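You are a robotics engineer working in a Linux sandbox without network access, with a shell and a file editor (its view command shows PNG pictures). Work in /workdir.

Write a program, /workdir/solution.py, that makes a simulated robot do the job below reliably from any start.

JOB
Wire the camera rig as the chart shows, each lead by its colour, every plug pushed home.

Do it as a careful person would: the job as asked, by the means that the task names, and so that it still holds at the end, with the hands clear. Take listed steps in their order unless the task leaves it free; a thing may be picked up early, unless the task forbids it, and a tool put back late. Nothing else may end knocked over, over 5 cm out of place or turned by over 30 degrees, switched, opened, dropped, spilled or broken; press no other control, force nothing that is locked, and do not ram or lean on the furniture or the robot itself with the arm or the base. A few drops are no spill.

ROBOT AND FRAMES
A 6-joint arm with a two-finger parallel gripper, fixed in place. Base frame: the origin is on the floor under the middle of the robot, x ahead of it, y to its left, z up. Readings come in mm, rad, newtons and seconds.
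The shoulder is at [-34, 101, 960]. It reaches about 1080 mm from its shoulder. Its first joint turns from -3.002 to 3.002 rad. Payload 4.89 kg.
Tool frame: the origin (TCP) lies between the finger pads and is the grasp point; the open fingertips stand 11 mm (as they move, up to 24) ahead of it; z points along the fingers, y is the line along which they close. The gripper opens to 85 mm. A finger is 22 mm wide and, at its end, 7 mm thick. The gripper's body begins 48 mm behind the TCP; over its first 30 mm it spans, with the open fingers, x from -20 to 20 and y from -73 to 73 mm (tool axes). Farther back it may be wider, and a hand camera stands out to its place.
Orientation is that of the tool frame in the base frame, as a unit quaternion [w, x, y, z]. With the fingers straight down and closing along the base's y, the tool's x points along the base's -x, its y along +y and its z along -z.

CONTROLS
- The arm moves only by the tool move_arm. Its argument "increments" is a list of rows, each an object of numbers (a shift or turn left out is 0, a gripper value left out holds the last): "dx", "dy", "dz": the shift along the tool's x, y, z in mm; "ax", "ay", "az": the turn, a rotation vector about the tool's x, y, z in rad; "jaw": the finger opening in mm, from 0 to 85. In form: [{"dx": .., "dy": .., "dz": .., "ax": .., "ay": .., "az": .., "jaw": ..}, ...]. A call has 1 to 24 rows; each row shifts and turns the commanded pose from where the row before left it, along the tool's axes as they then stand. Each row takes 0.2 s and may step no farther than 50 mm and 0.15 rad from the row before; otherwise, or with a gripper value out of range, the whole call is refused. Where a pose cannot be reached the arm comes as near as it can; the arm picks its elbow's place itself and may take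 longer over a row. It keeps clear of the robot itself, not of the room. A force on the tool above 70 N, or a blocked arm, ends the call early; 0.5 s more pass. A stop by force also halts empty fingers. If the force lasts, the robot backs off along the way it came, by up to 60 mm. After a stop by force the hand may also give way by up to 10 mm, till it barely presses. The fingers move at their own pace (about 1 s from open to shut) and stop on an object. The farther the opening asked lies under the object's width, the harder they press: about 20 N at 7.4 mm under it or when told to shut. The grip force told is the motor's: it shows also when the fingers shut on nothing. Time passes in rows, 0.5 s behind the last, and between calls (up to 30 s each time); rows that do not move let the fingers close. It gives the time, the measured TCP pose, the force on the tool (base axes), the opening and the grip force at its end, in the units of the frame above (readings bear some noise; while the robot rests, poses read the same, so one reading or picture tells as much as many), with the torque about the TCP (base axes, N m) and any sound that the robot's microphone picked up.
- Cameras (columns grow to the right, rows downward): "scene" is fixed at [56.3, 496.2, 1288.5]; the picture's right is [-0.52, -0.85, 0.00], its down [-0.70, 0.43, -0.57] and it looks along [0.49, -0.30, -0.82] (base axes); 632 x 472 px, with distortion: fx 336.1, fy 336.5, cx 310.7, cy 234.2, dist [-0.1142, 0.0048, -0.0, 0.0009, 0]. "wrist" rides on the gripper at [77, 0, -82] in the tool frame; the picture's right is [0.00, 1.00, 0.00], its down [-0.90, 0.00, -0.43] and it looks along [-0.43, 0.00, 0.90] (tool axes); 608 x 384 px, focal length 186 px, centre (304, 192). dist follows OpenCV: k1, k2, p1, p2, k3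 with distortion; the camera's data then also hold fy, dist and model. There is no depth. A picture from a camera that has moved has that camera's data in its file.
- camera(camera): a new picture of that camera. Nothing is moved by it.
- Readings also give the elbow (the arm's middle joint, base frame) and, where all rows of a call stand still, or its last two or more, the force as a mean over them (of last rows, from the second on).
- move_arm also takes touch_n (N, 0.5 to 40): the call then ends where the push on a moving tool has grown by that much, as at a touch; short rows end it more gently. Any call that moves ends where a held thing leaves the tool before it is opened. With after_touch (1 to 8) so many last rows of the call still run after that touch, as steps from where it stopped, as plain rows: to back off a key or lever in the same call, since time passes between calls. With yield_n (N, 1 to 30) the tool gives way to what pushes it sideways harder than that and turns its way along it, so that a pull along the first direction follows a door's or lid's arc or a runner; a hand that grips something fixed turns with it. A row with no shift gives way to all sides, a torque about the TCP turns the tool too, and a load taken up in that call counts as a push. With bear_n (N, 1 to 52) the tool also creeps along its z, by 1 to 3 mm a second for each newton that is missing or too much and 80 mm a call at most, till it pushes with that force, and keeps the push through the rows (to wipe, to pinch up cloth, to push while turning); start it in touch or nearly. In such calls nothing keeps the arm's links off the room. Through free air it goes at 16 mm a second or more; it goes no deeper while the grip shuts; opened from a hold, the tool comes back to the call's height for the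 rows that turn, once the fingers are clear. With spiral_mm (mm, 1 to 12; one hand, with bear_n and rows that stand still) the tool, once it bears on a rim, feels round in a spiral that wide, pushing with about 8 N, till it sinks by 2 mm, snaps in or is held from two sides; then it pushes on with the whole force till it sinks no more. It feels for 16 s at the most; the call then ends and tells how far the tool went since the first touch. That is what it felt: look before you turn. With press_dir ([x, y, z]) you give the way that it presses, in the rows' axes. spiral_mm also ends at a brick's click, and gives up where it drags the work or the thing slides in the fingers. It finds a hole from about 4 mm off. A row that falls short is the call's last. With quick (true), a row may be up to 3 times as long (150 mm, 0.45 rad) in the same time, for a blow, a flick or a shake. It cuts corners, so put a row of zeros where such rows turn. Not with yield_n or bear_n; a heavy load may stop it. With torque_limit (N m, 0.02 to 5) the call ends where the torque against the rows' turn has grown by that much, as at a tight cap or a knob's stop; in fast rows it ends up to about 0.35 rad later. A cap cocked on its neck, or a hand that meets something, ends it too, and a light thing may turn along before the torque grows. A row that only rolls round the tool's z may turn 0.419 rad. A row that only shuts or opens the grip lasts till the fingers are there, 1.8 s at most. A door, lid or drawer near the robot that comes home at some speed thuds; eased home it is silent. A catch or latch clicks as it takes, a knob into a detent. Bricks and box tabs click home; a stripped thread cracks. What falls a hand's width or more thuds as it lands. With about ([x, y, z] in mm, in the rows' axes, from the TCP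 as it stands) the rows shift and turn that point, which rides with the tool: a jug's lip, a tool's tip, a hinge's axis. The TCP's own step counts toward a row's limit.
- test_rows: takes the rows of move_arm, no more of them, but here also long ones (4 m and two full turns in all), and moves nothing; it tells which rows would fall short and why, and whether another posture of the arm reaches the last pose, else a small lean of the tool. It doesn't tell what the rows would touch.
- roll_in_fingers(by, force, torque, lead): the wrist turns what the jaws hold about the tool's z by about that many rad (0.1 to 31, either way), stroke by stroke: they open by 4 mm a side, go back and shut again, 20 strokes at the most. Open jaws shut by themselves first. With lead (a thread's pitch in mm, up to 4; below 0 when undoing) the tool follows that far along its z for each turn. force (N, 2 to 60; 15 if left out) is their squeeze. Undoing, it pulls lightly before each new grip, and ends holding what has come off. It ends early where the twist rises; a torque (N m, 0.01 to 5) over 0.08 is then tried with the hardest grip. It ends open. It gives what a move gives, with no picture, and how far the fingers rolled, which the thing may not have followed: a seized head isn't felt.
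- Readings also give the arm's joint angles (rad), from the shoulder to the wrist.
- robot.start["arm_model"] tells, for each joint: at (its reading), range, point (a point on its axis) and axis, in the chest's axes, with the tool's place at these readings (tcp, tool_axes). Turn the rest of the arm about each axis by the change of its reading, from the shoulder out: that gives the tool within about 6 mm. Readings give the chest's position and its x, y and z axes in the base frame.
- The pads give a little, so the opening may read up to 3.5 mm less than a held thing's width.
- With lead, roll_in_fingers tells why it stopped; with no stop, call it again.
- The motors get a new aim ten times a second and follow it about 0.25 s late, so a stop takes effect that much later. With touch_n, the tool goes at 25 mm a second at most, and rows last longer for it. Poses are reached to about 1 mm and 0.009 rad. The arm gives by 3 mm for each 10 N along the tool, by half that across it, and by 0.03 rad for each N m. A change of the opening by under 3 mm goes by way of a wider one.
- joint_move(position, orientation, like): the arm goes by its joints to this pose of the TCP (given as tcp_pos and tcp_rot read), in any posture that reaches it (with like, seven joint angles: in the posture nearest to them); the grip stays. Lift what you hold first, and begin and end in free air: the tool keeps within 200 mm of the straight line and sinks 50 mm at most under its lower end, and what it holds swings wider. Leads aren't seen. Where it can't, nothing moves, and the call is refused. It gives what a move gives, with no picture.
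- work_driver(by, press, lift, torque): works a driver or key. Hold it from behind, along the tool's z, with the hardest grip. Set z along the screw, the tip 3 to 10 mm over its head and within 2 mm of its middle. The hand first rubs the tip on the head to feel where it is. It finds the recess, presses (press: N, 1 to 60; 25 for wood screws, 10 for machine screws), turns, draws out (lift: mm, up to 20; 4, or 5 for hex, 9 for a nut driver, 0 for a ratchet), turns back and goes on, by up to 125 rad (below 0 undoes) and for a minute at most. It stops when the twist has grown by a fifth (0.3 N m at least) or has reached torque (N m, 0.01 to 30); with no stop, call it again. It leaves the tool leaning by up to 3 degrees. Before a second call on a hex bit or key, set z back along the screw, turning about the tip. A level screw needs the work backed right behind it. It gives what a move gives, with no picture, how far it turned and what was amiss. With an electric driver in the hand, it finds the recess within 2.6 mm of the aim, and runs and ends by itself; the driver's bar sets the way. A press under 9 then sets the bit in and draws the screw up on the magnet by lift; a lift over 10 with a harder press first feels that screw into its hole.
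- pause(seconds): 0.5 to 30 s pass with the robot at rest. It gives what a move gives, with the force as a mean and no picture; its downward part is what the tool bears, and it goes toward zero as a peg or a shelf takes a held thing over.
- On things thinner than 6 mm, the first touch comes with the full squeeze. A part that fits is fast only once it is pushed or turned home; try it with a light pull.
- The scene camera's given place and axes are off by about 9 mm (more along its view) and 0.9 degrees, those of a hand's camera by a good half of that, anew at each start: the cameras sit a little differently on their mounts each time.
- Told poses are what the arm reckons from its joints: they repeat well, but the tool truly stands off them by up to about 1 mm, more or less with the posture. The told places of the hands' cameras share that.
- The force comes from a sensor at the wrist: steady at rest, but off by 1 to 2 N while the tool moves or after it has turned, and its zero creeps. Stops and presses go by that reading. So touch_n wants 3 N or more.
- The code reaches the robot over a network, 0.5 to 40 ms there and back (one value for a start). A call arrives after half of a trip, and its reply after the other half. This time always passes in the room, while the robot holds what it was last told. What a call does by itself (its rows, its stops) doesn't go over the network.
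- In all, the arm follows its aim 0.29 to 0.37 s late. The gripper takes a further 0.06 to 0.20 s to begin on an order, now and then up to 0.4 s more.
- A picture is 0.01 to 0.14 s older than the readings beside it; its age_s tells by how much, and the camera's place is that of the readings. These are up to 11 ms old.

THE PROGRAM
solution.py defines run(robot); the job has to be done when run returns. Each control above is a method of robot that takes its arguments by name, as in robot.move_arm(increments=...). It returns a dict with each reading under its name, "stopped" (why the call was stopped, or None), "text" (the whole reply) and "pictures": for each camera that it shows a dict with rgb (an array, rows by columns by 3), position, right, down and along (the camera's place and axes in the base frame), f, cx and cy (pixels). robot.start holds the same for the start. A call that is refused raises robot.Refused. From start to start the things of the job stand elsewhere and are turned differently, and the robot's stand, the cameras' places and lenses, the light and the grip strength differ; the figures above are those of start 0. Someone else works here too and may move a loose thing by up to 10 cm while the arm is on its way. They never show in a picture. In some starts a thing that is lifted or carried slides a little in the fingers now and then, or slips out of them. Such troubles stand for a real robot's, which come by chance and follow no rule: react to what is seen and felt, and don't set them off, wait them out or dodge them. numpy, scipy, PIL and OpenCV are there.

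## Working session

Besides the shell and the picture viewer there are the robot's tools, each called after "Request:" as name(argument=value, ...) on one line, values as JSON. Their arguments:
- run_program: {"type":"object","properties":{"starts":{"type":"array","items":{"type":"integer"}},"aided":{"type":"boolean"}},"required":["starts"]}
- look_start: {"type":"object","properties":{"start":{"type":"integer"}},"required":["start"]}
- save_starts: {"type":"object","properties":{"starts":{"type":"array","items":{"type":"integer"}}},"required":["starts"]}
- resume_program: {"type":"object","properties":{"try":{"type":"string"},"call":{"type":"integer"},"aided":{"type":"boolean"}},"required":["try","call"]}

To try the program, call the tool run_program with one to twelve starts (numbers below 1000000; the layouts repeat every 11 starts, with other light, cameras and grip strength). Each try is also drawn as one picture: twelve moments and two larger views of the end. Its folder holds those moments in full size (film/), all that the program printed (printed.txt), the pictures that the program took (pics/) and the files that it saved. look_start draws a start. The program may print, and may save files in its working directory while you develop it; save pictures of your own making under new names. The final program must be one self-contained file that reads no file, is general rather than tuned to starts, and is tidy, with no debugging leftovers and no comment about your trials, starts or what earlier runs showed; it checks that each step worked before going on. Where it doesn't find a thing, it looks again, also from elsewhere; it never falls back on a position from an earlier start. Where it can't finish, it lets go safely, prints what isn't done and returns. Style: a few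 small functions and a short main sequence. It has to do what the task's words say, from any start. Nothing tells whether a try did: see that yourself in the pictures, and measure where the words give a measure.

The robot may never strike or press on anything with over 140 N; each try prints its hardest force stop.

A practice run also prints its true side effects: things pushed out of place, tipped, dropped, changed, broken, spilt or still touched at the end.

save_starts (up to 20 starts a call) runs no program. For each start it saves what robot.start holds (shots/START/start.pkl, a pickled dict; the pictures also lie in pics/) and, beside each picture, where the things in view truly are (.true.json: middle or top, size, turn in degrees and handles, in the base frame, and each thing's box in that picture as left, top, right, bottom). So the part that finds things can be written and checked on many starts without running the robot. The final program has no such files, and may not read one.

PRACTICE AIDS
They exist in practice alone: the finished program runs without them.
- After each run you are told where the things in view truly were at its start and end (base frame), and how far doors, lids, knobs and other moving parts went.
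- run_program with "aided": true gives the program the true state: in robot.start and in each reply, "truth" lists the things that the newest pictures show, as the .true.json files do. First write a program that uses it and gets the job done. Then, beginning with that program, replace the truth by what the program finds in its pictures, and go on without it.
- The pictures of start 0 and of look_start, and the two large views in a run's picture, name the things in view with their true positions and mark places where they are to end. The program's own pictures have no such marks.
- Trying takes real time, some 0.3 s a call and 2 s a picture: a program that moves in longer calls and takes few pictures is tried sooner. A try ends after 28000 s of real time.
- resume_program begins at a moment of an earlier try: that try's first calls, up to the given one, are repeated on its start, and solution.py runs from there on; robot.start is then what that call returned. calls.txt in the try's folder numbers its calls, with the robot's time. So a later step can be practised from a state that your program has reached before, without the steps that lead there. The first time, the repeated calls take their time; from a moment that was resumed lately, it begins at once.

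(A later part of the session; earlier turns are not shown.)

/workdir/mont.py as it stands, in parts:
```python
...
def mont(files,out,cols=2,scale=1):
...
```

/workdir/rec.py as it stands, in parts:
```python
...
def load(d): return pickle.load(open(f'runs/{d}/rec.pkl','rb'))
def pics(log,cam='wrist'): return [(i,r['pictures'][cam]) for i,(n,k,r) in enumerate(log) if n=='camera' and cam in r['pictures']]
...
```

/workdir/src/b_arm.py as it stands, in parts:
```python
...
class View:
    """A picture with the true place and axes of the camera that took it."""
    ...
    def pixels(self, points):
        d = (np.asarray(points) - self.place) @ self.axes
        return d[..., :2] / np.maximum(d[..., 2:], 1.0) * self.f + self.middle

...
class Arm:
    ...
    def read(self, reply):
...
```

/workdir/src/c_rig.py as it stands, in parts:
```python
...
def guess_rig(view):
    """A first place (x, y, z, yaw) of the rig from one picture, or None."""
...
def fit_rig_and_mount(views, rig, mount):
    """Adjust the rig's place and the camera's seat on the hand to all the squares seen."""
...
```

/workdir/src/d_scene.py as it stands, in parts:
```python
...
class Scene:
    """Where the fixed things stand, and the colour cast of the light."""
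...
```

```bash
cd /workdir; cat src/g_do.py src/dev.py; cat lg.py sv.py rec.py mk.sh
```

```text
# ---------------------------------------------------------------- looking

def side_views(arm, rig):
    """Pictures of both halves of the table and of the rig between them."""
    side = 1 if arm.place[1] > rig[1] else -1
    arm.move(raised(arm.pose, max(0, rig[2] + 150 - arm.place[2])))
    views = []
    for y, lean in ((300, 0.15), (300, -0.35), (0, 0.0), (-300, -0.35), (-300, 0.15)):
        arm.move([rig[0] + 75, rig[1] + side * y, rig[2] + 186, 0, lean], jaw=WIDE, rest=1)
        views.append(arm.look())
    return views


def set_up(arm):
    """The scene with the wiring that the chart shows, or None."""
    rig, views = find_rig(arm)
    if rig is None:
        return None
    scene = Scene(rig, views + side_views(arm, rig))
    for back, up, lean in ((270, 290, -0.85), (240, 340, -0.7), (300, 250, -1.0), (220, 400, -0.5)):
        travel(arm, scene, [*scene.chart_point(0, 0) + [-back, 0, up], 0, lean], WIDE, 200)
        scene.wiring = read_chart(scene, arm.look())
        if scene.wiring:
            return scene
    return None


def survey(arm, scene):
    """Look over the table, and forget any plug that no longer stands in its socket."""
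    views = side_views(arm, scene.origin)
    for socket, hold in list(scene.plugged.items()):
        shares = sorted(filled(scene, view, standing(scene, hold.colour, socket)) for view in views)
        if shares[-2] < 0.45:
            print("   not standing", hold.colour, socket, np.round(shares, 2).tolist())  # DEV
            del scene.plugged[socket]
    return Leads(scene, views)


def close_views(arm, scene, place, heading):
    """Pictures from close by on both sides of something that lies along a heading."""
    views = []
    for aside in (60, -60):
        beside = place + aside * flat(heading + np.pi / 2)
        poses = [best_winding(scene, np.array([*beside + 50 * flat(yaw) + up * UP, yaw, 0]), AJAR, 40)
                 for up in (55, 95, 140) for yaw in (heading + np.pi, heading)]
        travel(arm, scene, max(poses, key=lambda pair: min(pair[1], 12))[0], AJAR, 62)
        views.append(arm.look())
    return views


def inspect(arm, scene, plug):
    """A close look at a plug: the plug (None if it isn't there) and the pictures."""
    views = close_views(arm, scene, plug.place, plug.heading)
    patches = [Patch(scene, view, plug.colour, plug.place, 36) for view in views]
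    guesses = [Plug(plug.colour, plug.state + [0, 0, 0, about, 0, 0]) for about in (0, np.pi)]
    plug = min((fit_plug(patches, guess, [8, 8, 8, 0.5, 0.3, 0.3]) for guess in guesses), key=lambda p: p.misfit)
    print("   seen", plug, '%.2f' % min(filled(scene, view, plug) for view in views))  # DEV
    if min(filled(scene, view, plug) for view in views) < 0.6:
        return None, views
    if abs(plug.dip) < 0.07 and abs(plug.roll) < 0.15 and abs(plug.place[2] - scene.table - 7) < 1.8:
        level = Plug(plug.colour, [*plug.place[:2], scene.table + 7, plug.heading, 0, 0])
        plug = fit_plug(patches, level, [3, 3, 0, 0.2, 0, 0])
    return plug, views


# ---------------------------------------------------------------- handling plugs

def let_go(arm):
    arm.jaw(AJAR)
    back = arm.pose.copy()
    back[:3] += 25 * (UP - arm.axes[:, 2])
    arm.move(back, raised(back, 30), step=20)


def pick(arm, scene, plug, lean, reverse, under):
    """Grip a plug; how it sits in the fingers, or None."""
    travel(arm, scene, raised(grip_pose(plug, lean, reverse, under), 30), AJAR, 80)
    view = arm.look()
    again = fit_plug([Patch(scene, view, plug.colour, plug.place)], plug, [6, 6, 0, 0.4, 0, 0])
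    if filled(scene, view, again) < 0.6 or np.linalg.norm(again.place - plug.place) > 8:
        print("   gone", again)  # DEV
        return None
    pose = grip_pose(again, lean, reverse, under)
    pose[3] = arm.pose[3] + wrap(pose[3] - arm.pose[3])
    arm.move(raised(pose, 16), step=15)
    arm.move(pose, step=5, touch_n=7)
    if arm.place[2] < pose[2] + 2.5:
        arm.jaw(0.0)
        if 12.5 < arm.width < (16 if lean else 21):
            hold = Hold(again, arm.place, arm.axes)
            hold.view = arm.look()
            hold.seen = fit_plug([Patch(scene, hold.view, plug.colour, again.place)], again, [3, 3, 0, 0.3, 0, 0])
            return hold
    print("   no grip", (arm.pose - pose).round(2), arm.width)  # DEV
    let_go(arm)
    return None


def put_down(arm, scene, hold, pose):
    """Lay the held plug down at a pose, pin first so that its cable trails behind."""
    behind = raised(pose, 35)
    behind[:3] += 35 * flat(pose[3]) * (-1 if hold.reversed else 1)
    if arm.move(*route(scene, arm.pose, behind, AJAR, 65), raised(pose, 12), step=25):
        arm.move(raised(pose, -1), step=4, touch_n=5)
    let_go(arm)


def shift(arm, scene, leads, plug, under):
    """Take a plug from above and lay it where the leaning hand can get it, a little past that for the cable's spring."""
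    grips = [(reverse, *best_winding(scene, grip_pose(plug, 0, reverse, under), AJAR, 20)) for reverse in (False, True)]
    grips = [(reverse, pose) for reverse, pose, gap in grips if gap > 1]
    for place, heading in resting_places(scene, leads, plug) if grips else ():
        for reverse, pose in grips:
            change = heading - plug.heading
            yaw = pose[3] + change + np.clip(0.3 * change, -0.3, 0.3)
            if clearance(scene, np.array([*place + 20 * UP, yaw, 0]), AJAR, 35) > 5:
                print("   shift to", place.round(), np.degrees(wrap(heading)).round())  # DEV
                hold = pick(arm, scene, plug, 0, reverse, under)
                if hold:
                    put_down(arm, scene, hold, np.array([*hold.lying(place, heading)[:3], yaw, 0]))
                return bool(hold)
    return False


def give_back(arm, scene, leads, hold):
    """Lay a plug that won't go in on the table again."""
    side = 1 if scene.local(arm.place)[1] > 0 else -1
    near = Plug(hold.colour, [*scene.room([60, side * 300, 7 - HUB_HEIGHT]), side * np.pi / 2, 0, 0])
    poses = (best_winding(scene, hold.lying(*spot), AJAR, 25) for spot in resting_places(scene, leads, near))
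    arm.move(raised(arm.pose, max(0, scene.table + 200 - arm.place[2])))
    put_down(arm, scene, hold, next((pose for pose, gap in poses if gap > 4), hold.lying(near.place, near.heading)))


def hanging_way(scene, leads, colour, start, goal, lean):
    """Poses that lift a whole lead off the table and carry it, clear of the rig, to over a place."""
    middle = np.median(np.vstack([leads.points[colour], start]), 0)
    here, there = scene.local(np.array([middle, goal]))[:, 1]
    stops = [((start + middle) / 2, 300), (middle, 470 if abs(here) > 230 else 590)]
    stops += [(scene.room([0, y, 0]), 590) for y in np.sign(there) * np.array([-220, 0, 220]) if (y - here) * there > 0]
    return [aloft(scene, place, height, np.arctan2(place[1], place[0]) / 2, lean) for place, height in stops]


def lay_out(arm, scene, leads, hold, spot, yaw):
    """Lift the whole lead and lay its other plug at a spot, on the way to the hub; the pictures taken."""
    away = (spot - scene.sockets[min(scene.wiring[hold.colour])]) * [1, 1, 0]
    away /= np.linalg.norm(away)
    lean = max(hold.lean - np.pi / 2, -0.55)
    over = aloft(scene, spot + 15 * away, 470, yaw, lean)
    if arm.move(raised(arm.pose, 70), *hanging_way(scene, leads, hold.colour, arm.place, spot, lean), over, step=28, rest=8):
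        view = arm.look()
        if arm.move(raised(over, -50), aloft(scene, spot - 60 * away, 345, yaw, lean), step=16):
            return view
    return None


def bring_over(arm, scene, hold, socket, yaw):
    """Lift a lead's second plug so that the slack hangs between the hub and the devices."""
    side, lean = np.sign(scene.local(arm.place)[1]), max(hold.lean - np.pi / 2, -0.55)
    way = [aloft(scene, scene.room([65, y, 0]), 250, yaw, lean) for y in (side * 200, SOCKETS[socket, 1] + side * 30)]
    return arm.look() if arm.move(raised(arm.pose, 90), *way, step=25, rest=1) else None


def socket_shift(scene, view, socket):
    """How far a socket's square shows from where it was taken to be, and whether a cable lies across it."""
    local, pixels = matched_corners(view, [*scene.origin, scene.yaw], 9)
    own = np.linalg.norm(local - SOCKETS[socket], axis=1) < 20
    if not own.any():
        return None
    return (view.on_level(pixels[own], scene.sockets[socket][2]) - scene.room(local[own])).mean(0)


def plug_in(arm, scene, hold, socket, yaw):
    """Push the held plug home in a socket; False, with the plug still held, if it won't go."""
    if not arm.move(*(hold.upright(scene.sockets[socket] + up * UP, yaw) for up in (65, 32)), step=20, rest=1):
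        return False
    off = socket_shift(scene, arm.look(), socket)
    print("   square", off)  # DEV
    pose = hold.upright(scene.sockets[socket] + (0 if off is None else off), yaw)
    arm.move(raised(pose, 14), step=15)
    arm.move(raised(pose, 2), step=4, touch_n=6)
    arm.feel_in()
    depth = scene.sockets[socket][2] - (arm.place + arm.axes @ hold.tip)[2]
    sank = -arm.reply.get("the tool went since the first touch", [0, 0, 0])[2]
    print("   in %d yaw %.2f" % (socket, yaw - scene.yaw), arm.reply.get("heard"), "depth %.1f sank %.1f" % (depth, sank), (arm.place + arm.axes @ hold.tip - scene.sockets[socket])[:2], arm.width)  # DEV
    if "snap" in str(arm.reply.get("heard")) or min(depth, sank) > PIN_LENGTH[hold.colour] - 1:
        return True
    arm.move(raised(pose, 8), raised(pose, 65), step=12)
    return False


def deliver(arm, scene, leads, hold):
    """Take the held plug to its socket, the hub's first; True if it is home."""
    socket = min(scene.empty_sockets(hold.colour))
    if scene.filled_sockets(hold.colour):
        wish = np.sign(scene.local(arm.place)[1]) * (1.9 if socket > 5 else 0.3)
        view = bring_over(arm, scene, hold, socket, np.clip(wish, -1.5, 1.5))
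    else:
        spot = landing_place(scene, leads, hold.colour)[1]
        print("   land", spot.round(), scene.local(spot).round())  # DEV
        wish = np.sign(scene.local(spot)[1]) * 0.5
        view = lay_out(arm, scene, leads, hold, spot, wish)
    if view and hold.on_edge is None:
        hold.on_edge = hold.colour in BLADED and blade_on_edge(hold, [hold.view, view])
    for on_edge in (hold.on_edge, not hold.on_edge, hold.on_edge) if view else ():
        if arm.width > 10 and plug_in(arm, scene, hold, socket, entry_yaw(scene, hold, socket, on_edge, wish)[0]):
            scene.plugged[socket], hold.home, hold.on_edge = hold, arm.pose, on_edge
            let_go(arm)
            return True
    if arm.width > 10:
        give_back(arm, scene, leads, hold)
    return False


def unplug(arm, scene, socket):
    """Pull a plug out of its socket again; how it sits in the fingers, or None."""
    hold = scene.plugged[socket]
    back = raised(hold.home, 25)
    back[:3] -= 25 * tool_axes(back)[:, 2]
    travel(arm, scene, raised(back, 30), AJAR + 6, 185)
    if arm.move(back, hold.home, step=6, touch_n=8):
        arm.jaw(0.0)
        if 12.5 < arm.width < 16 and arm.move(raised(hold.home, 25), step=5):
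            del scene.plugged[socket]
            return hold
    let_go(arm)
    return None


def take_cable(arm, scene, colour, place, heading):
    """Grip a cable from above near a place; True if it is in the fingers."""
    views = close_views(arm, scene, place, heading)
    spots = place + np.array([[0, y, z] for y in np.arange(-25, 25.1) for z in np.arange(-3, 70.0)]) @ turn(z=heading).T
    cover = np.mean([np.min([sample(colour_maps(scene, view)[colour], view.pixels(spots + x * flat(heading)))
                             for view in views], 0) for x in (-4, 0, 4)], 0)
    if cover.max() < 0.6:
        return False
    best = spots[np.argmax(np.minimum(cover, 0.9) - 0.002 * np.linalg.norm(spots - place, axis=1))]
    core = np.average(spots, axis=0, weights=cover ** 2 * (np.linalg.norm(spots - best, axis=1) < 6))
    poses = [best_winding(scene, np.array([*core + 24 * UP, heading + about, 0]), AJAR) for about in (0, np.pi)]
    pose, gap = max(poses, key=lambda pair: pair[1])
    print("   cable", place, core, gap)  # DEV
    if gap < -1:
        return False
    travel(arm, scene, raised(pose, 25), AJAR - 3, 80)
    if not arm.move(raised(pose, -8), step=5, touch_n=5):
        arm.move(raised(arm.pose, 0.7))
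    arm.jaw(0.0)
    print("   cable width", arm.width, arm.place - pose[:3])  # DEV
    if not 1.5 < arm.width < 16:
        let_go(arm)
    return 1.5 < arm.width < 16


def spread_out(arm, scene, leads, colour, setbacks):
    """Take a lead by its cable and lay it out on a free stretch of the table."""
    for place, heading in cable_places(scene, leads, colour):
        poses = [np.array([*place + 26 * UP, heading + about, 0]) for about in (0, np.pi)]
        if not setbacks.at(colour, place) and max(best_winding(scene, pose, AJAR)[1] for pose in poses) > 1:
            setbacks.add(colour, place)
            if take_cable(arm, scene, colour, place, heading):
                first, last = free_stretch(scene, leads, colour)
                way = [raised(arm.pose, 70), *hanging_way(scene, leads, colour, place, first, -0.4)]
                way += [aloft(scene, first, height, 0, -0.4) for height in (430, 230)]
                if arm.move(*way, aloft(scene, last, 45, 0, 0), step=22):
                    let_go(arm)
            return


# ---------------------------------------------------------------- the job

class Setbacks(list):
    """The colours and places at which something didn't work."""

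    def add(self, colour, place):
        self.append((colour, place))

    def at(self, colour, place=None):
        return sum(c == colour and (place is None or np.linalg.norm(p - place) < 15) for c, p in self)


def choose(scene, leads, setbacks):
    """The colour to go on with and its best plug (None if none is within grasp)."""
    def lead_merit(colour):
        near_rig = np.abs(scene.local(np.vstack([leads.points[colour], SHOULDER]))[:, 1]).mean()
        return (min(landing_place(scene, leads, colour)[0], 45) / 2 - 10 * min(leads.covered[colour], 3)
                - 0.05 * near_rig + 8 * (colour in BLADED))

    def plug_merit(plug):
        space = leads.space(plug.colour, plug.place, 27)
        free = space(plug.points([[x, y, 0] for x in (-12, 0, 8) for y in (-9, 9)])).min()
        return 1.5 * min(free, 14) + 5 * bool(tilt_for(scene, plug)) - 30 * setbacks.at(plug.colour, plug.place)

    choices = []
    begun = [colour for colour in HUES if len(scene.filled_sockets(colour)) == 1 and setbacks.at(colour) < 6]
    for colour in begun or [colour for colour in HUES if scene.empty_sockets(colour)]:
        merit = lead_merit(colour) - 5 * setbacks.at(colour)
        plugs = [p for p in spot_plugs(scene, leads.views, colour) if setbacks.at(colour, p.place) < 2]
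        choices += [(merit + plug_merit(plug), colour, plug) for plug in plugs] + [(merit - 35, colour, None)]
    print("  ", " ".join("%s%.0f" % (c[0], m) for m, c, p in choices if p))  # DEV
    return max(choices, key=lambda choice: choice[0])[1:]


def handle(arm, scene, leads, plug):
    """Connect a plug, or else lay it so that it can be connected; False if neither worked."""
    plug, views = inspect(arm, scene, plug)
    if plug is None:
        return False
    tilt = tilt_for(scene, plug) if abs(plug.dip) < 0.2 else None
    for lean, along in [(tilt, (-22, 11))] * bool(tilt) + [(0, (-11, 12))]:
        high, low = (crowding(scene, views, plug, along, heights) for heights in ((1, 5), (-5,)))
        print("   lean", lean, "crowd %.2f %.2f" % (high, low))  # DEV
        if high < 0.03:
            under = plug.place[2] - scene.table - (4.8 if low > 0.02 else 2.5)
            under = np.clip(under, 2.2, 5.5)
            if not lean:
                return shift(arm, scene, leads, plug, under)
            hold = pick(arm, scene, plug, lean, False, under)
            return bool(hold) and deliver(arm, scene, leads, hold)
    return False


def start_over(arm, scene, leads, colour, setbacks):
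    """Deal with a lead that offers no plug to grip."""
    print("   start over", colour)  # DEV
    setbacks.add(colour, SHOULDER)
    for socket in scene.filled_sockets(colour):
        hold = unplug(arm, scene, socket)
        return hold and deliver(arm, scene, leads, hold)
    return spread_out(arm, scene, leads, colour, setbacks)


def run(robot):
    np.set_printoptions(suppress=True, precision=1, linewidth=200)  # DEV
    arm = Arm(robot)
    scene = set_up(arm)
    if scene is None:
        print("Not done: the rig or its chart wasn't found.")
        return
    setbacks = Setbacks()
    leads = survey(arm, scene)
    for _ in range(32):
        print("[%d] %.0fs" % (len(REC.log), arm.reply["clock"]), sorted(scene.plugged))  # DEV
        if len(scene.plugged) == len(SOCKETS) or len(setbacks) > 9:
            break
        colour, plug = choose(scene, leads, setbacks)
        if plug is None:
            start_over(arm, scene, leads, colour, setbacks)
        elif not handle(arm, scene, leads, plug):
            setbacks.add(colour, plug.place)
        leads = survey(arm, scene)
    missing = [colour for colour in HUES if scene.empty_sockets(colour)]
    print("Not done: " + ", ".join(missing) if missing else "All six leads are connected.")


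_run = run
def run(robot):
    import pickle, sys, io, builtins, traceback
    class Rec:
        def __init__(s):
            s.start = robot.start; s.Refused = robot.Refused; s.log = [("start", {}, robot.start)]
        def __getattr__(s, name):
            def call(**kw):
                r = getattr(robot, name)(**kw)
                s.log.append((name, kw, r))
                if r.get("stopped") and "it sank" not in r["stopped"]: print("   [%d] STOP %s" % (len(s.log) - 1, r["stopped"][:110]))
                if r.get("heard") and r.get("heard") != "snap": print("   [%d] HEARD %s" % (len(s.log) - 1, r["heard"]))
                if "short" in r.get("text", ""): print("   [%d] SHORT %s" % (len(s.log) - 1, [l[:150] for l in r["text"].split("\n") if "short" in l]))
                return r
            return call
    global REC, print
    REC = Rec()
    out = open("log.txt", "w")
    print = lambda *a: (builtins.print(*a, file=out, flush=True), builtins.print(*a) if str(a[0])[:3] in ("Not", "All") else None)
    try:
        _run(REC)
    except Exception:
        print(traceback.format_exc()); raise
    finally:
        pickle.dump(REC.log, open("rec.pkl", "wb"))
# one line per step
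import re,sys
for d in sys.argv[1:]:
    a=None
    if ':' in d: d,a=d.split(':',1)
    t=open(f'runs/{d}/log.txt').read(); print('==',d)
    out=[]
    for st in re.split(r'\n(?=\[\d+\])',t)[1:]:
        L=st.split('\n'); o=re.match(r'\[(\d+)\]',L[0]).group(1)+' n%d'%len(eval(L[0][L[0].index('s [')+2:]))
        for l in L[1:]:
            l=l.strip()
            if m:=re.match(r'seen (\w+) \[(.*?)\] m\S+ (\S+)',l): o+=' %s(%s)%s'%(m[1][:2],','.join('%.0f'%float(x) for x in m[2].split()),'' if float(m[3])>.9 else 'f'+m[3])
            elif m:=re.match(r'lean (\S+) crowd (\S+) (\S+)',l): o+=' L'+m[1]+('' if m[2]==m[3]=='0.00' else f'c{m[2]}/{m[3]}')
            elif m:=re.match(r'in (\d+) yaw (\S+) (\S+) depth (\S+) sank (\S+)',l): o+=f' in{m[1]}y{float(m[2]):.1f}'+('OK' if m[3]=='snap' else f'FAIL d{m[4]} s{m[5]}')
            elif l.startswith('square'): o+=' sq?' if 'None' in l else ''
            elif 'STOP' in l and 'as much as was asked' in l: o+=' T'
            elif 'SHORT' in l: o+=' SHORT'
            elif m:=re.match(r'shift to \[(.*?)\] (\S+)',l): o+=' >%s,%s'%(','.join(x.rstrip('.') for x in m[1].split()[:2]),m[2][:-2])
            elif re.match(r'([a-z]-?\d+ ?)*$',l) or l.startswith('land'): pass
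            else: o+=' |'+re.sub(r'\s+',' ',l)[:70]
        out.append(o)
    print('\n'.join(eval('out[%s]'%a) if a else out))
# montage of the middle survey view at each step, plus optional extra calls
from rec import *
import re
d=sys.argv[1]; log=load(d)
steps=[int(m) for m in re.findall(r'^\[(\d+)\]',open(f'runs/{d}/log.txt').read(),re.M)]+[len(log)]
sel=eval('steps[%s]'%sys.argv[2]) if len(sys.argv)>2 else steps
ims=[]
for s in sel:
    P=[i for i,p in pics(log) if i<s]
    im=bgr(log[P[-3]][2]['pictures']['wrist'],''); im=im[20:220,60:548]
    im=(255*(im/255.)**.75).astype(np.uint8); cv2.putText(im,str(s),(3,14),0,.55,(0,255,255)); ims.append(im)
mont(ims,'v/a.png',int(sys.argv[3]) if len(sys.argv)>3 else 3,float(sys.argv[4]) if len(sys.argv)>4 else 1.1)
import pickle,numpy as np,cv2,sys
from mont import mont
def load(d): return pickle.load(open(f'runs/{d}/rec.pkl','rb'))
def pics(log,cam='wrist'): return [(i,r['pictures'][cam]) for i,(n,k,r) in enumerate(log) if n=='camera' and cam in r['pictures']]
def bgr(p,tag=''):
    im=np.ascontiguousarray(p['rgb'][...,::-1]).copy(); cv2.putText(im,str(tag),(3,14),0,.55,(0,255,255)); return im
if __name__=='__main__':
    log=load(sys.argv[1]); a,b=int(sys.argv[2]),int(sys.argv[3]); 
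    ims=[bgr(p,i) for i,(n,k,r) in enumerate(log) if a<=i<=b and n=='camera' for p in r['pictures'].values()]
    mont(ims,'v/a.png',int(sys.argv[4]) if len(sys.argv)>4 else 3,float(sys.argv[5]) if len(sys.argv)>5 else 1)
cat src/[a-z]_*.py src/dev.py > solution.py; python3 -m pyflakes solution.py 2>/dev/null | grep -v "REC\|traceback\|'time'\|redefinition"; python3 -c "import ast;ast.parse(open('solution.py').read())"; date
```

```bash
cd /workdir; ls runs | tail -30; python3 lg.py 009_start1 009_start3 009_start4 009_start5 009_start10 009_start9
```

```text
002_start1
003_start1
004_start1
005_start0
005_start10
005_start2
005_start3
005_start4
005_start5
005_start6
005_start7
005_start8
005_start9
006_start1
007_start1
008_start1
008_start10
008_start9
009_start0
009_start1
009_start10
009_start2
009_start3
009_start4
009_start5
009_start6
009_start7
009_start8
009_start9
== 009_start1
37 n0 gr(684,343,747,-170,1,5) L0 >606,338,-153 T
62 n0 gr(612,339,747,-175,0,-2) L0 >594,350,-158 T
87 n0 gr(602,351,747,180,1,1) L0 >594,350,-146 T
114 n0 gr(603,355,747,-178,1,-2) L0 >582,350,-161 T
139 n0 gr(586,350,747,-180,1,-1) L0 >558,362,-180 T
166 n0 gr(566,360,747,166,1,2) L0.95 |blade 0.62/0.04 0.48/0.07 in1y1.6OK
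199 n1 gr(559,448,748,96,6,-6) L0.95 T |blade 0.01/0.09 0.01/0.47 in10y0.0OK
232 n2 bl(508,-179,747,-164,1,1) L1.1 |blade 0.36/0.06 0.45/0.00 in0y-1.6OK
266 n3 bl(663,434,754,63,24,-23) L0c0.01/0.04 >546,458,63 T
291 n3 bl(541,447,747,99,2,-0) L0 >534,446,64 T |[305] HEARD thud
316 n3 bl(526,444,747,98,2,-1) L0 >522,446,64 |[330] HEARD thud
341 n3 bl(506,435,747,109,2,-2) L0 >522,446,126
366 n3 bl(520,446,747,109,2,-1) L0.95 |blade 0.48/0.03 0.11/0.04 in6y1.6OK
398 n4 re(580,-160,747,-159,1,1) L0.95 in5y-0.8OK
433 n5 re(756,-276,747,-58,1,2) L0 >750,-262,10 |[449] HEARD thud
460 n5 |[460] STOP stopped in row 16: the force on the tool passed its limit a re(879,-171,748,-9,1,-2) L0
477 n5 |[477] STOP stopped in row 16: the force on the tool passed its limit a re(879,-172,748,-9,1,-2) L0
494 n5 |start over red |[497] HEARD pop in5y-0.8OK
520 n5 re(773,-242,747,-73,1,3) L0 >774,-238,13
547 n5 re(791,-258,747,-72,1,2) L0 >774,-250,14 T
574 n5 re(774,-270,747,-75,1,3) L0 >774,-250,11
601 n5 re(776,-270,747,-73,1,3) L0 >774,-250,13 T
628 n5 re(769,-262,747,-75,1,2) L0 >774,-250,11 |[643] HEARD thud
655 n5 re(787,-280,747,-69,2,2) L0 >762,-262,-0 |[672] HEARD thud
682 n5 re(691,-276,747,-78,1,3) L0 >714,-262,8
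709 n5 re(725,-251,747,-58,1,5) L0 >726,-250,11 T
736 n5 re(743,-239,748,-41,1,16) L0 >738,-238,10
763 n5 re(744,-227,748,-27,1,18) L0 >738,-226,7 T
788 n5 re(747,-216,748,-21,1,19) L0 >750,-214,14 T
813 n5 re(748,-222,749,-20,1,16) L0 >750,-226,14 T
838 n5 re(766,-217,748,-14,2,16) L0 >762,-214,4 T
865 n5 re(761,-216,748,-11,2,8) L0.8 in9y-2.0OK |Not done: orange, yellow, purple
== 009_start3
37 n0 gr(604,257,747,-176,0,-3) L0.8 |blade 0.41/0.05 0.80/0.02 in1y1.6OK
70 n1 gr(762,438,747,35,3,-8) L0 >754,432,70
97 n1 gr(770,419,748,19,2,-9) L0 >766,420,54
122 n1 gr(765,417,747,36,2,-9) L0 >766,420,53
149 n1 gr(766,419,747,40,2,-7) L0.95 |blade 0.12/0.08 0.31/0.19 in10y1.6OK
183 n2 re(607,-128,747,-154,0,0) L0.8 in5y-0.4OK
216 n3 re(854,-300,747,-49,1,2) L0.8c0.00/0.05 in9y-2.0OK
248 n4 bl(618,-220,747,-160,1,-0) L1.1 |blade 0.43/0.04 0.50/0.38 in0y-1.6OK
282 n5 bl(698,436,748,96,5,-3) L0.8 |blade 0.55/0.06 0.44/0.02 in6y-1.6OK
316 n6 or(680,340,747,163,1,2) L0.8 in4y-0.4OK
351 n7 or(834,-274,747,-70,2,2) L0 >838,-240,16 T |[368] HEARD thud
378 n7 or(867,-224,747,-41,2,0) L0 >862,-228,10
404 n7 or(700,-167,724,14,-71,40)f0.00
420 n7 SHORT SHORT or(870,-227,747,-28,2,1) L0 >862,-228,6
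447 n7 or(859,-229,749,-22,3,-13) L0 >862,-228,13 T
472 n7 or(869,-229,749,-29,1,-21) L0 >850,-240,5 T
499 n7 SHORT or(853,-244,749,-33,3,-11) L0 >850,-228,18 T |[514] HEARD thud
525 n7 or(874,-224,746,-27,2,6) L0 >874,-228,7
552 n7 or(872,-231,749,-28,1,-23) L0 >874,-228,7 T
579 n7 SHORT SHORT or(870,-230,749,-24,2,-21) L0 >862,-228,11 T
606 n7 SHORT or(862,-232,749,-24,2,-18) L0 >862,-228,10 T
632 n7 SHORT or(862,-232,749,-28,3,-17) L0 >862,-228,7 T
658 n7 or(860,-232,749,-18,3,-14) L0 >862,-228,16 T
683 n7 SHORT or(868,-230,749,-26,1,-19) L0 >874,-228,8 T
709 n7 or(872,-232,749,-27,2,-20) L0 >874,-228,7 T
736 n7 or(874,-229,746,-30,2,6) L0 >874,-216,22 T
763 n7 SHORT SHORT SHORT SHORT or(879,-218,749,-23,1,-19) L0 >874,-216,12 T
792 n7 SHORT or(871,-221,747,-19,3,-1) L0 >874,-216,15
818 n7 or(875,-220,749,-24,2,-20) L0 >874,-216,11
845 n7 SHORT or(873,-219,749,-18,3,-17) L0 >874,-216,17
871 n7 or(888,-209,748,-23,1,-19) L0 >886,-204,12 T
898 n7 SHORT or(884,-204,749,-7,0,-15) L0 >886,-204,10 T |Not done: orange, yellow, purple
== 009_start4
37 n0 ye(574,-190,747,-151,1,2) L1.1 in2y-0.4OK
69 n1 ye(580,-79,747,-91,2,4) L0.95 T |no grip [ 0.2 -0.1 6.7 0. 0. ] 22.7
90 n1 ye(580,-80,747,-91,2,5) L0.95 T |no grip [-0.2 0. 6.3 0. -0. ] 23.7
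111 n1 |start over yellow |[114] HEARD pop in2y-0.4OK
137 n1 |start over yellow |[140] HEARD pop in2y-0.4OK
163 n1 |start over yellow |[166] HEARD pop in2y-0.4OK
189 n1 |start over yellow |[192] HEARD pop in2y-0.4OK
215 n1 re(722,-66,747,179,1,2) L0 >704,-70,145 T
240 n1 gr(745,431,751,-125,11,1) L0c0.11/0.29
256 n1 pu(573,568,747,175,1,2) L0 >572,566,141
281 n1 bl(623,-132,747,164,1,1) L1.1 |blade 0.22/0.02 0.26/0.08 in0y-1.6OK
315 n2 bl(692,592,748,85,10,-8) L0 >572,506,68 T
340 n2 bl(565,509,747,122,1,-2) L0.95 |blade 0.79/0.04 0.24/0.02 sq? in6y1.6FAIL d-0.5 s5.1 in6y0.0FAIL d-0.7 s-0.1 in6y1.6OK
386 n3 re(713,-104,747,155,0,-0) L0.8 in5y-0.4OK
418 n4 re(642,-220,747,-98,1,4) L0.95 in9y-2.0OK
450 n5 pu(576,606,747,160,1,2) L0.8 in3y0.0OK
483 n6 pu(639,-117,748,-111,3,4) L0.95 in8y-2.0OK
515 n7 or(640,517,747,175,1,2) L0 >632,506,-65 T
541 n7 or(606,520,747,-36,3,8) L1.1c0.03/0.01 in4y0.0OK
576 n8 or(643,-160,747,-94,1,5) L0.8 sq? in11y-2.0OK
608 n9 gr(744,430,753,-123,2,1) L0c0.07/0.22
623 n9 |start over green SHORT SHORT SHORT SHORT SHORT |cable [800.6 464.6 743.1] [800.9 463.7 744.3] 32.0480643691343 T |cable width 3.2 [ 0.6 0.5 -3.9]
651 n9 |Not done: yellow, green
== 009_start5
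37 n0 pu(520,451,747,166,1,-2) L1.1 |[48] HEARD thud in3y-0.4OK
70 n1 pu(625,-179,747,-86,1,1) L0.95 in8y-2.0OK
102 n2 gr(614,452,746,137,2,-5) L0.95 |blade 0.68/0.09 0.71/0.06 in1y1.6OK
135 n3 gr(712,424,746,84,3,-5) L0 >710,424,-36 |[146] STOP stopped in row 22: the held thing left the tool; the comman
160 n3 gr(730,450,747,62,1,-6) L0 >722,424,-41 T
187 n3 gr(723,415,746,46,1,-2) L0 >722,412,-40
215 n3 gr(733,382,747,-3,2,3) L0 >734,412,-37 T
242 n3 gr(739,402,746,1,2,3) L0 >710,424,-34 T
269 n3 gr(715,415,747,2,3,-2) L0 >710,436,-33
297 n3 gr(717,428,747,4,2,-0) L0 >698,436,-30
323 n3 gr(704,428,748,4,1,-14) L0 >698,436,-31 T
351 n3 gr(704,430,748,2,1,-17) L0 >698,436,-32
377 n3 gr(705,427,748,2,1,-16) L0 >710,436,-33 T
405 n3 gr(715,427,747,3,2,-12) L0 >710,436,-31 T
433 n3 gr(717,437,747,10,2,-9) L0 >722,424,-42
460 n3 gr(732,404,747,-5,2,0) L0 >734,412,-40 T
487 n3 gr(736,406,747,-9,3,0) L0 >734,412,-44
514 n3 gr(738,404,747,-11,3,0) L0.8 |blade 0.28/0.06 0.23/0.01 sq? in10y1.6OK
546 n4 bl(696,-146,747,166,1,-4) L0.8 |blade 0.28/0.02 0.60/0.01 in0y-1.6OK
580 n5 bl(606,542,751,88,12,21) L0c0.00/0.05 >518,544,71 T
== 009_start10
37 n0 re(650,-163,747,176,1,-0) L1.1 in5y-0.4OK
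71 n1 re(799,-348,748,-79,3,1) L0.8 in9y-2.0OK SHORT SHORT SHORT
104 n2 or(698,366,747,155,-0,-3) L0.8 in4y-0.4OK
137 n3 or(735,-295,747,-105,1,6) L0.8c0.06/0.04 L0 >705,-275,-140
162 n3 or(699,-283,746,-126,1,6) L1.1 sq? T in11y-2.0OK
194 n4 gr(791,320,747,168,1,5) L0 >717,361,134
221 n4 gr(718,358,747,146,0,-1) L0.95 |blade 0.57/0.04 0.58/0.06 in1y-1.6OK
255 n5 gr(924,350,746,47,1,-9) L0 SHORT
271 n5 gr(924,350,746,47,2,-9) L0 SHORT SHORT
288 n5 |start over green |[291] HEARD pop in1y-1.6OK
315 n5 |start over green |[318] HEARD pop in1y-1.6OK
342 n5 |start over green |[345] HEARD pop in1y-1.6OK
369 n5 |start over green |[372] HEARD pop in1y-1.6OK
396 n5 pu(707,444,747,170,0,-1) L0 >693,433,135
421 n5 pu(691,433,747,140,0,-1) L1.1 in3y0.0OK
453 n6 pu(801,323,747,88,6,-6) L0 >657,337,71
478 n6 pu(634,307,749,131,11,-3) L0.8 in8y0.0OK
511 n7 bl(767,-281,747,146,0,-2) L0 >765,-275,77 T
537 n7 bl(765,-272,747,80,1,-8) L1.1 |blade 0.24/0.00 0.05/0.31 in0y0.0FAIL d-2.3 s-0.1 in0y-1.6OK
578 n8 bl(781,410,747,88,1,-7) L0 >753,409,123
603 n8 bl(748,408,747,98,1,-4) L0.95 |blade 0.54/0.08 0.36/0.01 in6y-1.6OK
637 n9 ye(726,-372,747,154,0,-3) L0 >717,-371,-137 T
663 n9 ye(713,-373,746,-137,0,5) L1.1 in2y0.0OK
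695 n10 ye(755,-215,749,-96,12,5) L0 >681,-215,-61 T
720 n10 ye(680,-184,747,-118,1,3) L0 >681,-167,174 T
746 n10 ye(679,-144,747,-163,3,3) L0 >669,-167,163 T
773 n10 ye(668,-152,747,-165,1,3) L0 >669,-167,160 T
800 n10 ye(668,-136,747,-176,1,1) L0 >669,-167,167
827 n10 ye(673,-162,747,-160,2,4) L0 >669,-167,165 T
854 n10 ye(672,-158,747,-164,1,3) L0 >669,-167,161 T
881 n10 ye(673,-155,747,-167,1,2) L0 >669,-179,176
908 n10 ye(672,-175,747,-155,2,6) L0 >669,-167,171 T |Not done: yellow, green
== 009_start9
37 n0 gr(648,318,747,-177,1,-5) L0.8c0.00/0.13 |blade 0.65/0.01 0.57/0.01 in1y1.6OK
69 n1 gr(720,419,747,57,2,-6) L0 >655,447,58 T
94 n1 gr(667,441,748,58,1,-13) L0.95 |blade 0.05/0.03 0.34/0.08 in10y1.6OK
127 n2 bl(551,-227,747,-167,1,0) L1.1 |blade 0.44/0.01 0.54/0.24 in0y-1.6OK
161 n3 bl(707,419,747,62,2,-6) L0 >703,435,-7 |[177] HEARD thud
188 n3 bl(662,434,747,61,1,-3) L0.95 |blade 0.01/0.04 0.21/0.07 in6y1.6OK
220 n4 re(732,-219,746,179,0,1) L0 >715,-213,110
246 n4 or(553,344,746,178,1,-0) L1.1 in4y-0.4OK
279 n5 or(639,-191,750,-105,16,4) L0 >619,-225,-156 T
304 n5 or(626,-226,747,-116,1,3) L0.8 in11y0.0OK
337 n6 pu(640,533,747,-148,0,2) L0 >619,531,143 T
363 n6 pu(620,501,747,118,1,-3) L1.1c0.02/0.01 in3y-0.4OK
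397 n7 pu(672,-280,747,-87,1,3) L0.8 in8y-2.0OK
429 n8 re(714,-210,747,112,1,-3) L1.1 in5y0.0OK
461 n9 re(662,-345,747,-96,-0,5) L0.8 in9y-0.4OK
493 n10 ye(758,-377,747,-166,0,1) L0 >727,-381,-132
518 n10 ye(724,-346,747,-120,0,3) L0.95 in2y0.0OK
551 n11 ye(659,-207,747,-86,1,3) L0.8 sq? in7y-1.6OK
583 n12 |All six leads are connected.
```

View /workdir/start0/pics/000_scene.png

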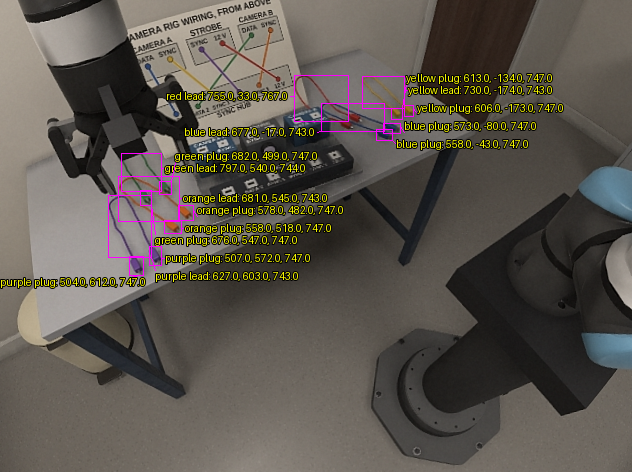

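```bash
cd /workdir; ls runs/009_start5; tail -5 runs/009_start5/calls.txt | cut -c1-250; cat runs/009_start5/printed.txt | tail -5; tail -8 runs/009_start5/log.txt; for k in 0 1 2 3 4 6 7 8 9 10; do tail -1 runs/009_start$k/calls.txt | cut -c1-80; done; python3 - <<'E'
import pickle
s=pickle.load(open('shots/0/start.pkl','rb'))
print(s['arm_model'])
E
```

```text
calls.txt
film
film.png
log.txt
pics
printed.txt
solution.py
600 1032.1 s camera
601 1034.3 s move_arm
602 1034.4 s camera
603 1036.0 s move_arm
604 1036.0 s camera
   square [0.  0.2 0. ]
   in 0 yaw -1.57 snap depth 8.9 sank 7.9 [ 1.6 -0.9] 14.0
[580] 999s [0, 1, 3, 8, 10]
   b18
   seen blue [606.2 542.  751.   88.   11.7  21.3] m0.139 1.00
   lean 0 crowd 0.00 0.05
   shift to [518. 544. 747.] 71.0
   [591] STOP stopped in row 4: the force on the tool changed by as much as was asked; the commanded pose now lies on the ro
831 1271.5 s camera
896 1477.4 s camera
773 1386.7 s camera
925 1565.9 s camera
650 1184.8 s camera
899 1562.0 s camera
524 911.4 s camera
391 687.4 s camera
582 994.8 s camera
934 1691.6 s camera
{'at': [0.75311, 0.27768, 0.0, 1.55195, 1.82928, 1.57045, 0.75171], 'range': [[-2.96706, 2.96706], [-1.65806, 1.95477], [0.0, 0.0], [0.03491, 2.86234], [-1.15192, 4.76475], [-2.96706, 2.96706], [-3.05433, 3.05433]], 'point': [[60.0, 0.0, 0.0], [-34.4, 100.7, 0.0], [-34.4, 100.7, 0.0], [140.2, 84.8, 408.7], [416.7, 343.9, 308.4], [329.8, 436.6, 308.4], [402.7, 505.0, 208.4]], 'axis': [[0.0, 0.0, 1.0], [-0.6839, 0.7296, 0.0], [0.0, 0.0, 0.0], [-0.6839, 0.7296, 0.0], [0.6839, -0.7296, 0.0], [-0.7296, -0.6839, 0.0003], [-0.0004, 0.0001, -1.0]], 'slides': [False, False, False, False, False, False, False], 'tcp': [402.7, 505.0, 66.3], 'tool_axes': [[-1.0, -0.0014, 0.0004], [-0.0014, 1.0, 0.0001], [-0.0004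, 0.0001, -1.0]]}
```

```bash
cd /workdir; python3 lg.py 009_start2 009_start7 | cut -c1-170; grep -A3 "land" runs/009_start7/log.txt | grep land
```

```text
== 009_start2
37 n0 gr(620,325,747,-178,0,-0) L0.95 |blade 0.41/0.06 0.71/0.11 in1y1.6OK
69 n1 gr(850,339,748,33,-0,14) L0
85 n1 SHORT SHORT gr(849,338,748,33,2,13) L0
103 n1 |start over green |[106] HEARD pop in1y1.6OK
129 n1 SHORT gr(838,320,746,25,2,0) L0
145 n1 gr(838,320,747,25,2,1) L0
160 n1 |start over green |[163] HEARD pop in1y1.6OK
186 n1 re(732,-213,746,-176,-0,-1) L0 >678,-179,150 T
211 n1 ye(593,-360,747,156,-0,-2) L0.95 in2y0.0OK
243 n2 ye(636,-198,747,-96,2,4) L0.8 in7y-2.0OK
275 n3 re(679,-181,746,145,1,-1) L0.95 in5y-0.4OK
307 n4 re(650,-372,746,-113,0,2) L1.1 sq? in9y-2.0OK
339 n5 bl(712,-246,746,-177,0,-0) L0.8 |blade 0.41/0.02 0.73/0.01 sq? in0y-1.6OK
373 n6 bl(735,462,750,84,16,-8) L0c0.00/0.06 >594,397,67
398 n6 bl(589,397,747,104,1,-3) L0 >594,397,69
423 n6 bl(592,403,746,99,1,-4) L0 >594,397,65
448 n6 bl(594,404,746,95,1,-4) L0 >594,409,129 T
473 n6 bl(592,410,746,120,1,-2) L0.95 |blade 0.63/0.06 0.41/0.06 in6y-1.6OK
507 n7 pu(600,499,747,153,-0,-0) L1.1 in3y0.0OK
540 n8 pu(633,-272,747,-100,1,3) L0.8 sq? in8y-2.0OK
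572 n9 or(667,396,746,-140,-0,1) L0 >654,385,-88
597 n9 or(653,383,747,-88,0,1) L1.1 in4y0.0OK
631 n10 or(645,-295,746,-95,2,4) L0 >642,-299,-129 T
656 n10 or(636,-308,747,-99,2,5) L0.8 in11y-2.0OK
688 n11 |start over green T
703 n11 |start over green |[706] HEARD pop sq? in1y-1.6OK
730 n11 gr(708,395,748,87,2,-19) L0.8 |no grip [ 0.7 -0.2 0.6 0. -0. ] 19.2
752 n11 gr(708,395,748,87,2,-20) L0.8 |no grip [ 0.3 -0.1 -0.4 0. -0. ] 19.2
774 n11 |Not done: green
== 009_start7
37 n0 bl(625,-94,747,-153,0,2) L0.95 |blade 0.73/0.03 0.66/0.09 in0y1.6OK
70 n1 bl(664,515,752,69,2,16) L0c0.00/0.02 >583,564,69 T
95 n1 bl(584,567,748,79,9,-8) L0.95 |blade 0.03/0.12 0.21/0.27 in6y0.0FAIL d-1.3 s1.1 in6y1.6OK
135 n2 ye(638,-183,747,176,-0,-0) L1.1 in2y-0.4OK
167 n3 ye(680,-78,746,-86,1,6) L0.95 in7y0.8OK
200 n4 SHORT SHORT SHORT re(730,556,754,-26,-13,3)f0.87 L0c0.28/0.51
218 n4 pu(557,660,747,-159,0,2) L0 >571,636,133 T
244 n4 pu(568,620,747,162,0,3) L0.8c0.07/0.05 L0c0.12/0.08
259 n4 pu(564,645,746,169,-0,-4) L0c0.12/0.11
274 n4 or(614,507,746,-180,0,4) L0 >619,504,-59 T
300 n4 or(589,490,748,-78,0,13) L1.1 in4y-0.4OK
334 n5 or(622,-184,746,-70,1,7) L0.95 in11y-2.0OK
366 n6 gr(608,482,747,160,1,7) L0.95 |blade 0.69/0.08 0.63/0.10 sq? in1y-1.6OK
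399 n7 gr(700,526,744,106,-3,22)f0.00
414 n7 gr(723,532,743,115,-3,25)f0.00
429 n7 gr(862,502,746,46,2,-9) L0 SHORT
445 n7 gr(862,502,746,46,2,-9) L0 SHORT
461 n7 |start over green |[464] HEARD pop sq? in1y-1.6OK
489 n7 gr(676,542,746,127,3,22)f0.00
504 n7 SHORT SHORT SHORT SHORT SHORT SHORT SHORT re(749,572,761,-40,-5,-29) L1.1c0.14/0.23 L0c0.20/0.35
525 n7 |Not done: red, green, purple
   land [691. 600. 747.] [ 68. 406. -37.]
   land [655. -84. 747.] [  44. -278.  -37.]
   land [ 655. -192.  747.] [  45. -386.  -37.]
   land [667. 540. 747.] [ 45. 346. -37.]
   land [667. 540. 747.] [ 45. 346. -37.]
```

```bash
cd /workdir; head -3 runs/009_start5/log.txt; ls runs/009_start5/pics | head -30 | tr '\n' ' '; ls runs/009_start5/pics | tail -12 | tr '\n' ' '; cat runs/009_start5/pics/$(ls runs/009_start5/pics | grep json | tail -1); cat lib.py; free -m; nproc; ls -la runs/009_start3/rec.pkl; df -h /workdir | tail -1
```

```text
cal [555.5 150.9 783.8   0.1   6.5  -1.2  -1.5  -0.    0.    0. ] [12, 11, 10, 12, 9, 9] 0.21225094259093058
[37] 43s []
   r24 r24 o9 o9 y20 y20 g12 g20 b25 b31 p36 p36
000_scene.json 000_scene.png 000_wrist.json 000_wrist.png 002_wrist.json 002_wrist.png 004_wrist.json 004_wrist.png 007_wrist.json 007_wrist.png 009_wrist.json 009_wrist.png 012_wrist.json 012_wrist.png 014_wrist.json 014_wrist.png 018_wrist.json 018_wrist.png 020_wrist.json 020_wrist.png 022_wrist.json 022_wrist.png 025_wrist.json 025_wrist.png 027_wrist.json 027_wrist.png 029_wrist.json 029_wrist.png 033_wrist.json 033_wrist.png 642_wrist.json 642_wrist.png 649_wrist.json 649_wrist.png 651_wrist.json 651_wrist.png 653_wrist.json 653_wrist.png 655_wrist.json 655_wrist.png 657_wrist.json 657_wrist.png {"position": [564.9, -148.7, 1062.1], "right": [-0.0055, 1.0, -0.0035], "down":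 [0.9573, 0.0063, 0.2888], "along": [0.2888, -0.0018, -0.9574], "f": 186.1, "cx": 304.0, "cy": 192.0, "age_s": 0.042}import glob
from rec import *
for f in sorted(glob.glob('src/[a-z]_*.py')): exec(compile(open(f).read(),f,'exec'))
np.set_printoptions(suppress=True,linewidth=170,precision=2)
def draw(view,plugs,tag='',k=1,box=None):
    im=cv2.resize(np.clip(view.rgb[...,::-1],0,255).astype(np.uint8),None,fx=k,fy=k,interpolation=cv2.INTER_CUBIC)
    P=lambda u:((u+.5)*k*8-4).astype(np.int32)
    for p in plugs:
        u=view.pixels(p.points(BODY_CORNERS)); h=cv2.convexHull(P(u))
        cv2.polylines(im,[h],True,(255,255,255),1,cv2.LINE_AA,3)
        cv2.polylines(im,[P(view.pixels(p.points([[13,0,0],[13+PIN_LENGTH[p.colour],0,0]])))],False,(255,255,0),1,cv2.LINE_AA,3)
    if box is not None:
        u,v=(view.pixels(box[0])*k).astype(int); r=box[1]*k
        im=cv2.copyMakeBorder(im,r,r,r,r,0)[max(v,0):max(v,0)+2*r,max(u,0):max(u,0)+2*r].copy()
        if im.size==0: im=np.zeros((8,8,3),np.uint8)
    cv2.putText(im,str(tag),(3,14),0,.5,(0,255,255))
    return im
               total        used        free      shared  buff/cache   available
Mem:            3984         341        3696          13         142        3643
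Swap:              0           0           0
2
-rw-r--r-- 1 agent agent 224737746 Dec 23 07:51 runs/009_start3/rec.pkl
/dev/vda        252G  4.9G   77G   7% /
```

```bash
cd /workdir; python3 sv.py 009_start7 0:12 3 1.1; echo ok
```

```text
ok
```

View /workdir/v/a.png

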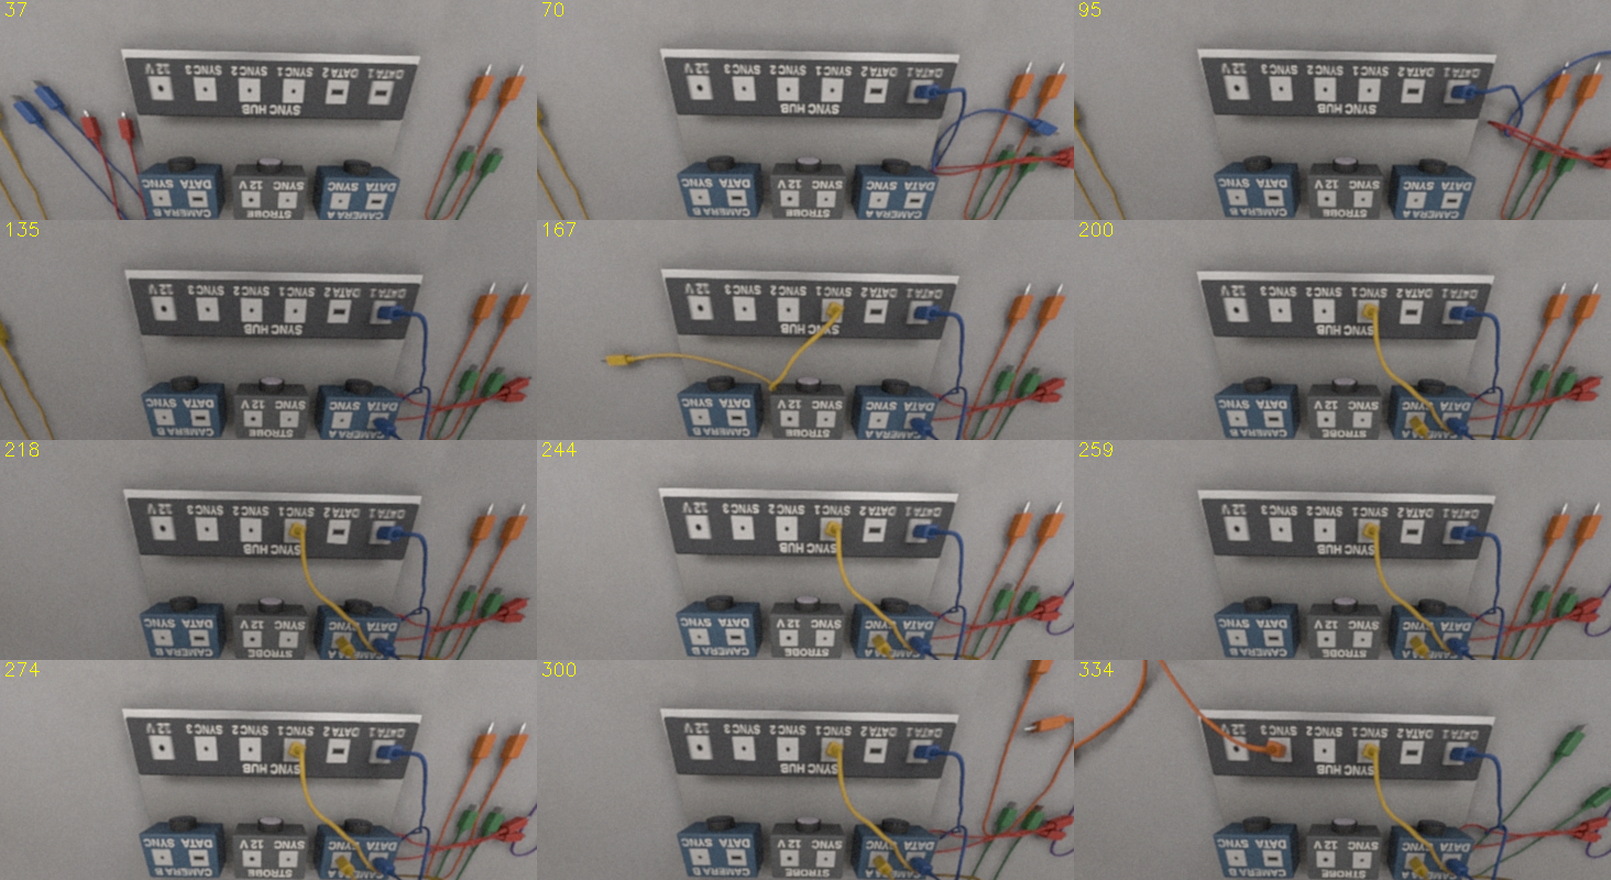

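```bash
cd /workdir; cat > replay.py <<'E'
# rebuilds scene + views from a recorded run
from lib import *
import re
def views_of(log,idx,mount): return [View(log[i][2]['pictures']['wrist'],mount) for i in idx]
def setup(d):
    log=load(d); P=[i for i,p in pics(log)]
    t=open(f'runs/{d}/log.txt').read()
    steps=[int(m) for m in re.findall(r'^\[(\d+)\]',t,re.M)]
    import io,contextlib
    v=views_of(log,P[:6],np.zeros(6))
    with contextlib.redirect_stdout(io.StringIO()):
        rig,mount=fit_rig_and_mount(v,guess_rig(v[0]),np.zeros(6))
    v=views_of(log,P[:11],mount); scene=Scene(rig,v)
    scene.wiring={'blue':(6,0),'yellow':(7,2),'purple':(8,3),'red':(9,5),'green':(10,1),'orange':(11,4)}
    return log,P,steps,mount,scene
def ortho(scene,views,res=1.0,z=3):
    xs=scene.front+np.arange(470,-10,-res); ys=scene.middle+np.arange(560,-560,-res)
    g=np.stack(np.broadcast_arrays(xs[:,None],ys[None],scene.table+z),-1)
    out=np.zeros(g.shape,np.float32); best=np.full(g.shape[:2],1e9)
    for v in views:
        px=v.pixels(g).astype(np.float32); im=cv2.remap(v.rgb*scene.gain,px,None,cv2.INTER_CUBIC)
        ok=(px[...,0]>0)&(px[...,0]<607)&(px[...,1]>0)&(px[...,1]<383)&(cv2.remap(cv2.erode(v.rgb.max(2),np.ones((5,5))),px,None,1)>0)
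        c=np.abs(g[...,1]-v.place[1])+.01*np.abs(px[...,1]-120)+(px[...,1]>235)*150
        u=ok&(c<best); out[u]=im[u]; best[u]=c[u]
    return np.clip(out[...,::-1]*1.25,0,255).astype(np.uint8)
if __name__=='__main__':
    ims=[]
    for a in sys.argv[1:]:
        d,sel=a.split(':',1); log,P,steps,mount,scene=setup(d)
        for s in eval('steps[%s]'%sel) if ':' in sel else [steps[int(k)] for k in sel.split(',')]:
            v=views_of(log,[i for i in P if i<s][-5:],mount); im=ortho(scene,v,1.4); cv2.putText(im,d+' '+str(s),(3,14),0,.55,(0,255,255)); ims.append(im)
    mont(ims,'v/a.png',2,1)
E
python3 replay.py 009_start{0,1,2,3,4,6,7,8}:0
```

```text
(no output)
```

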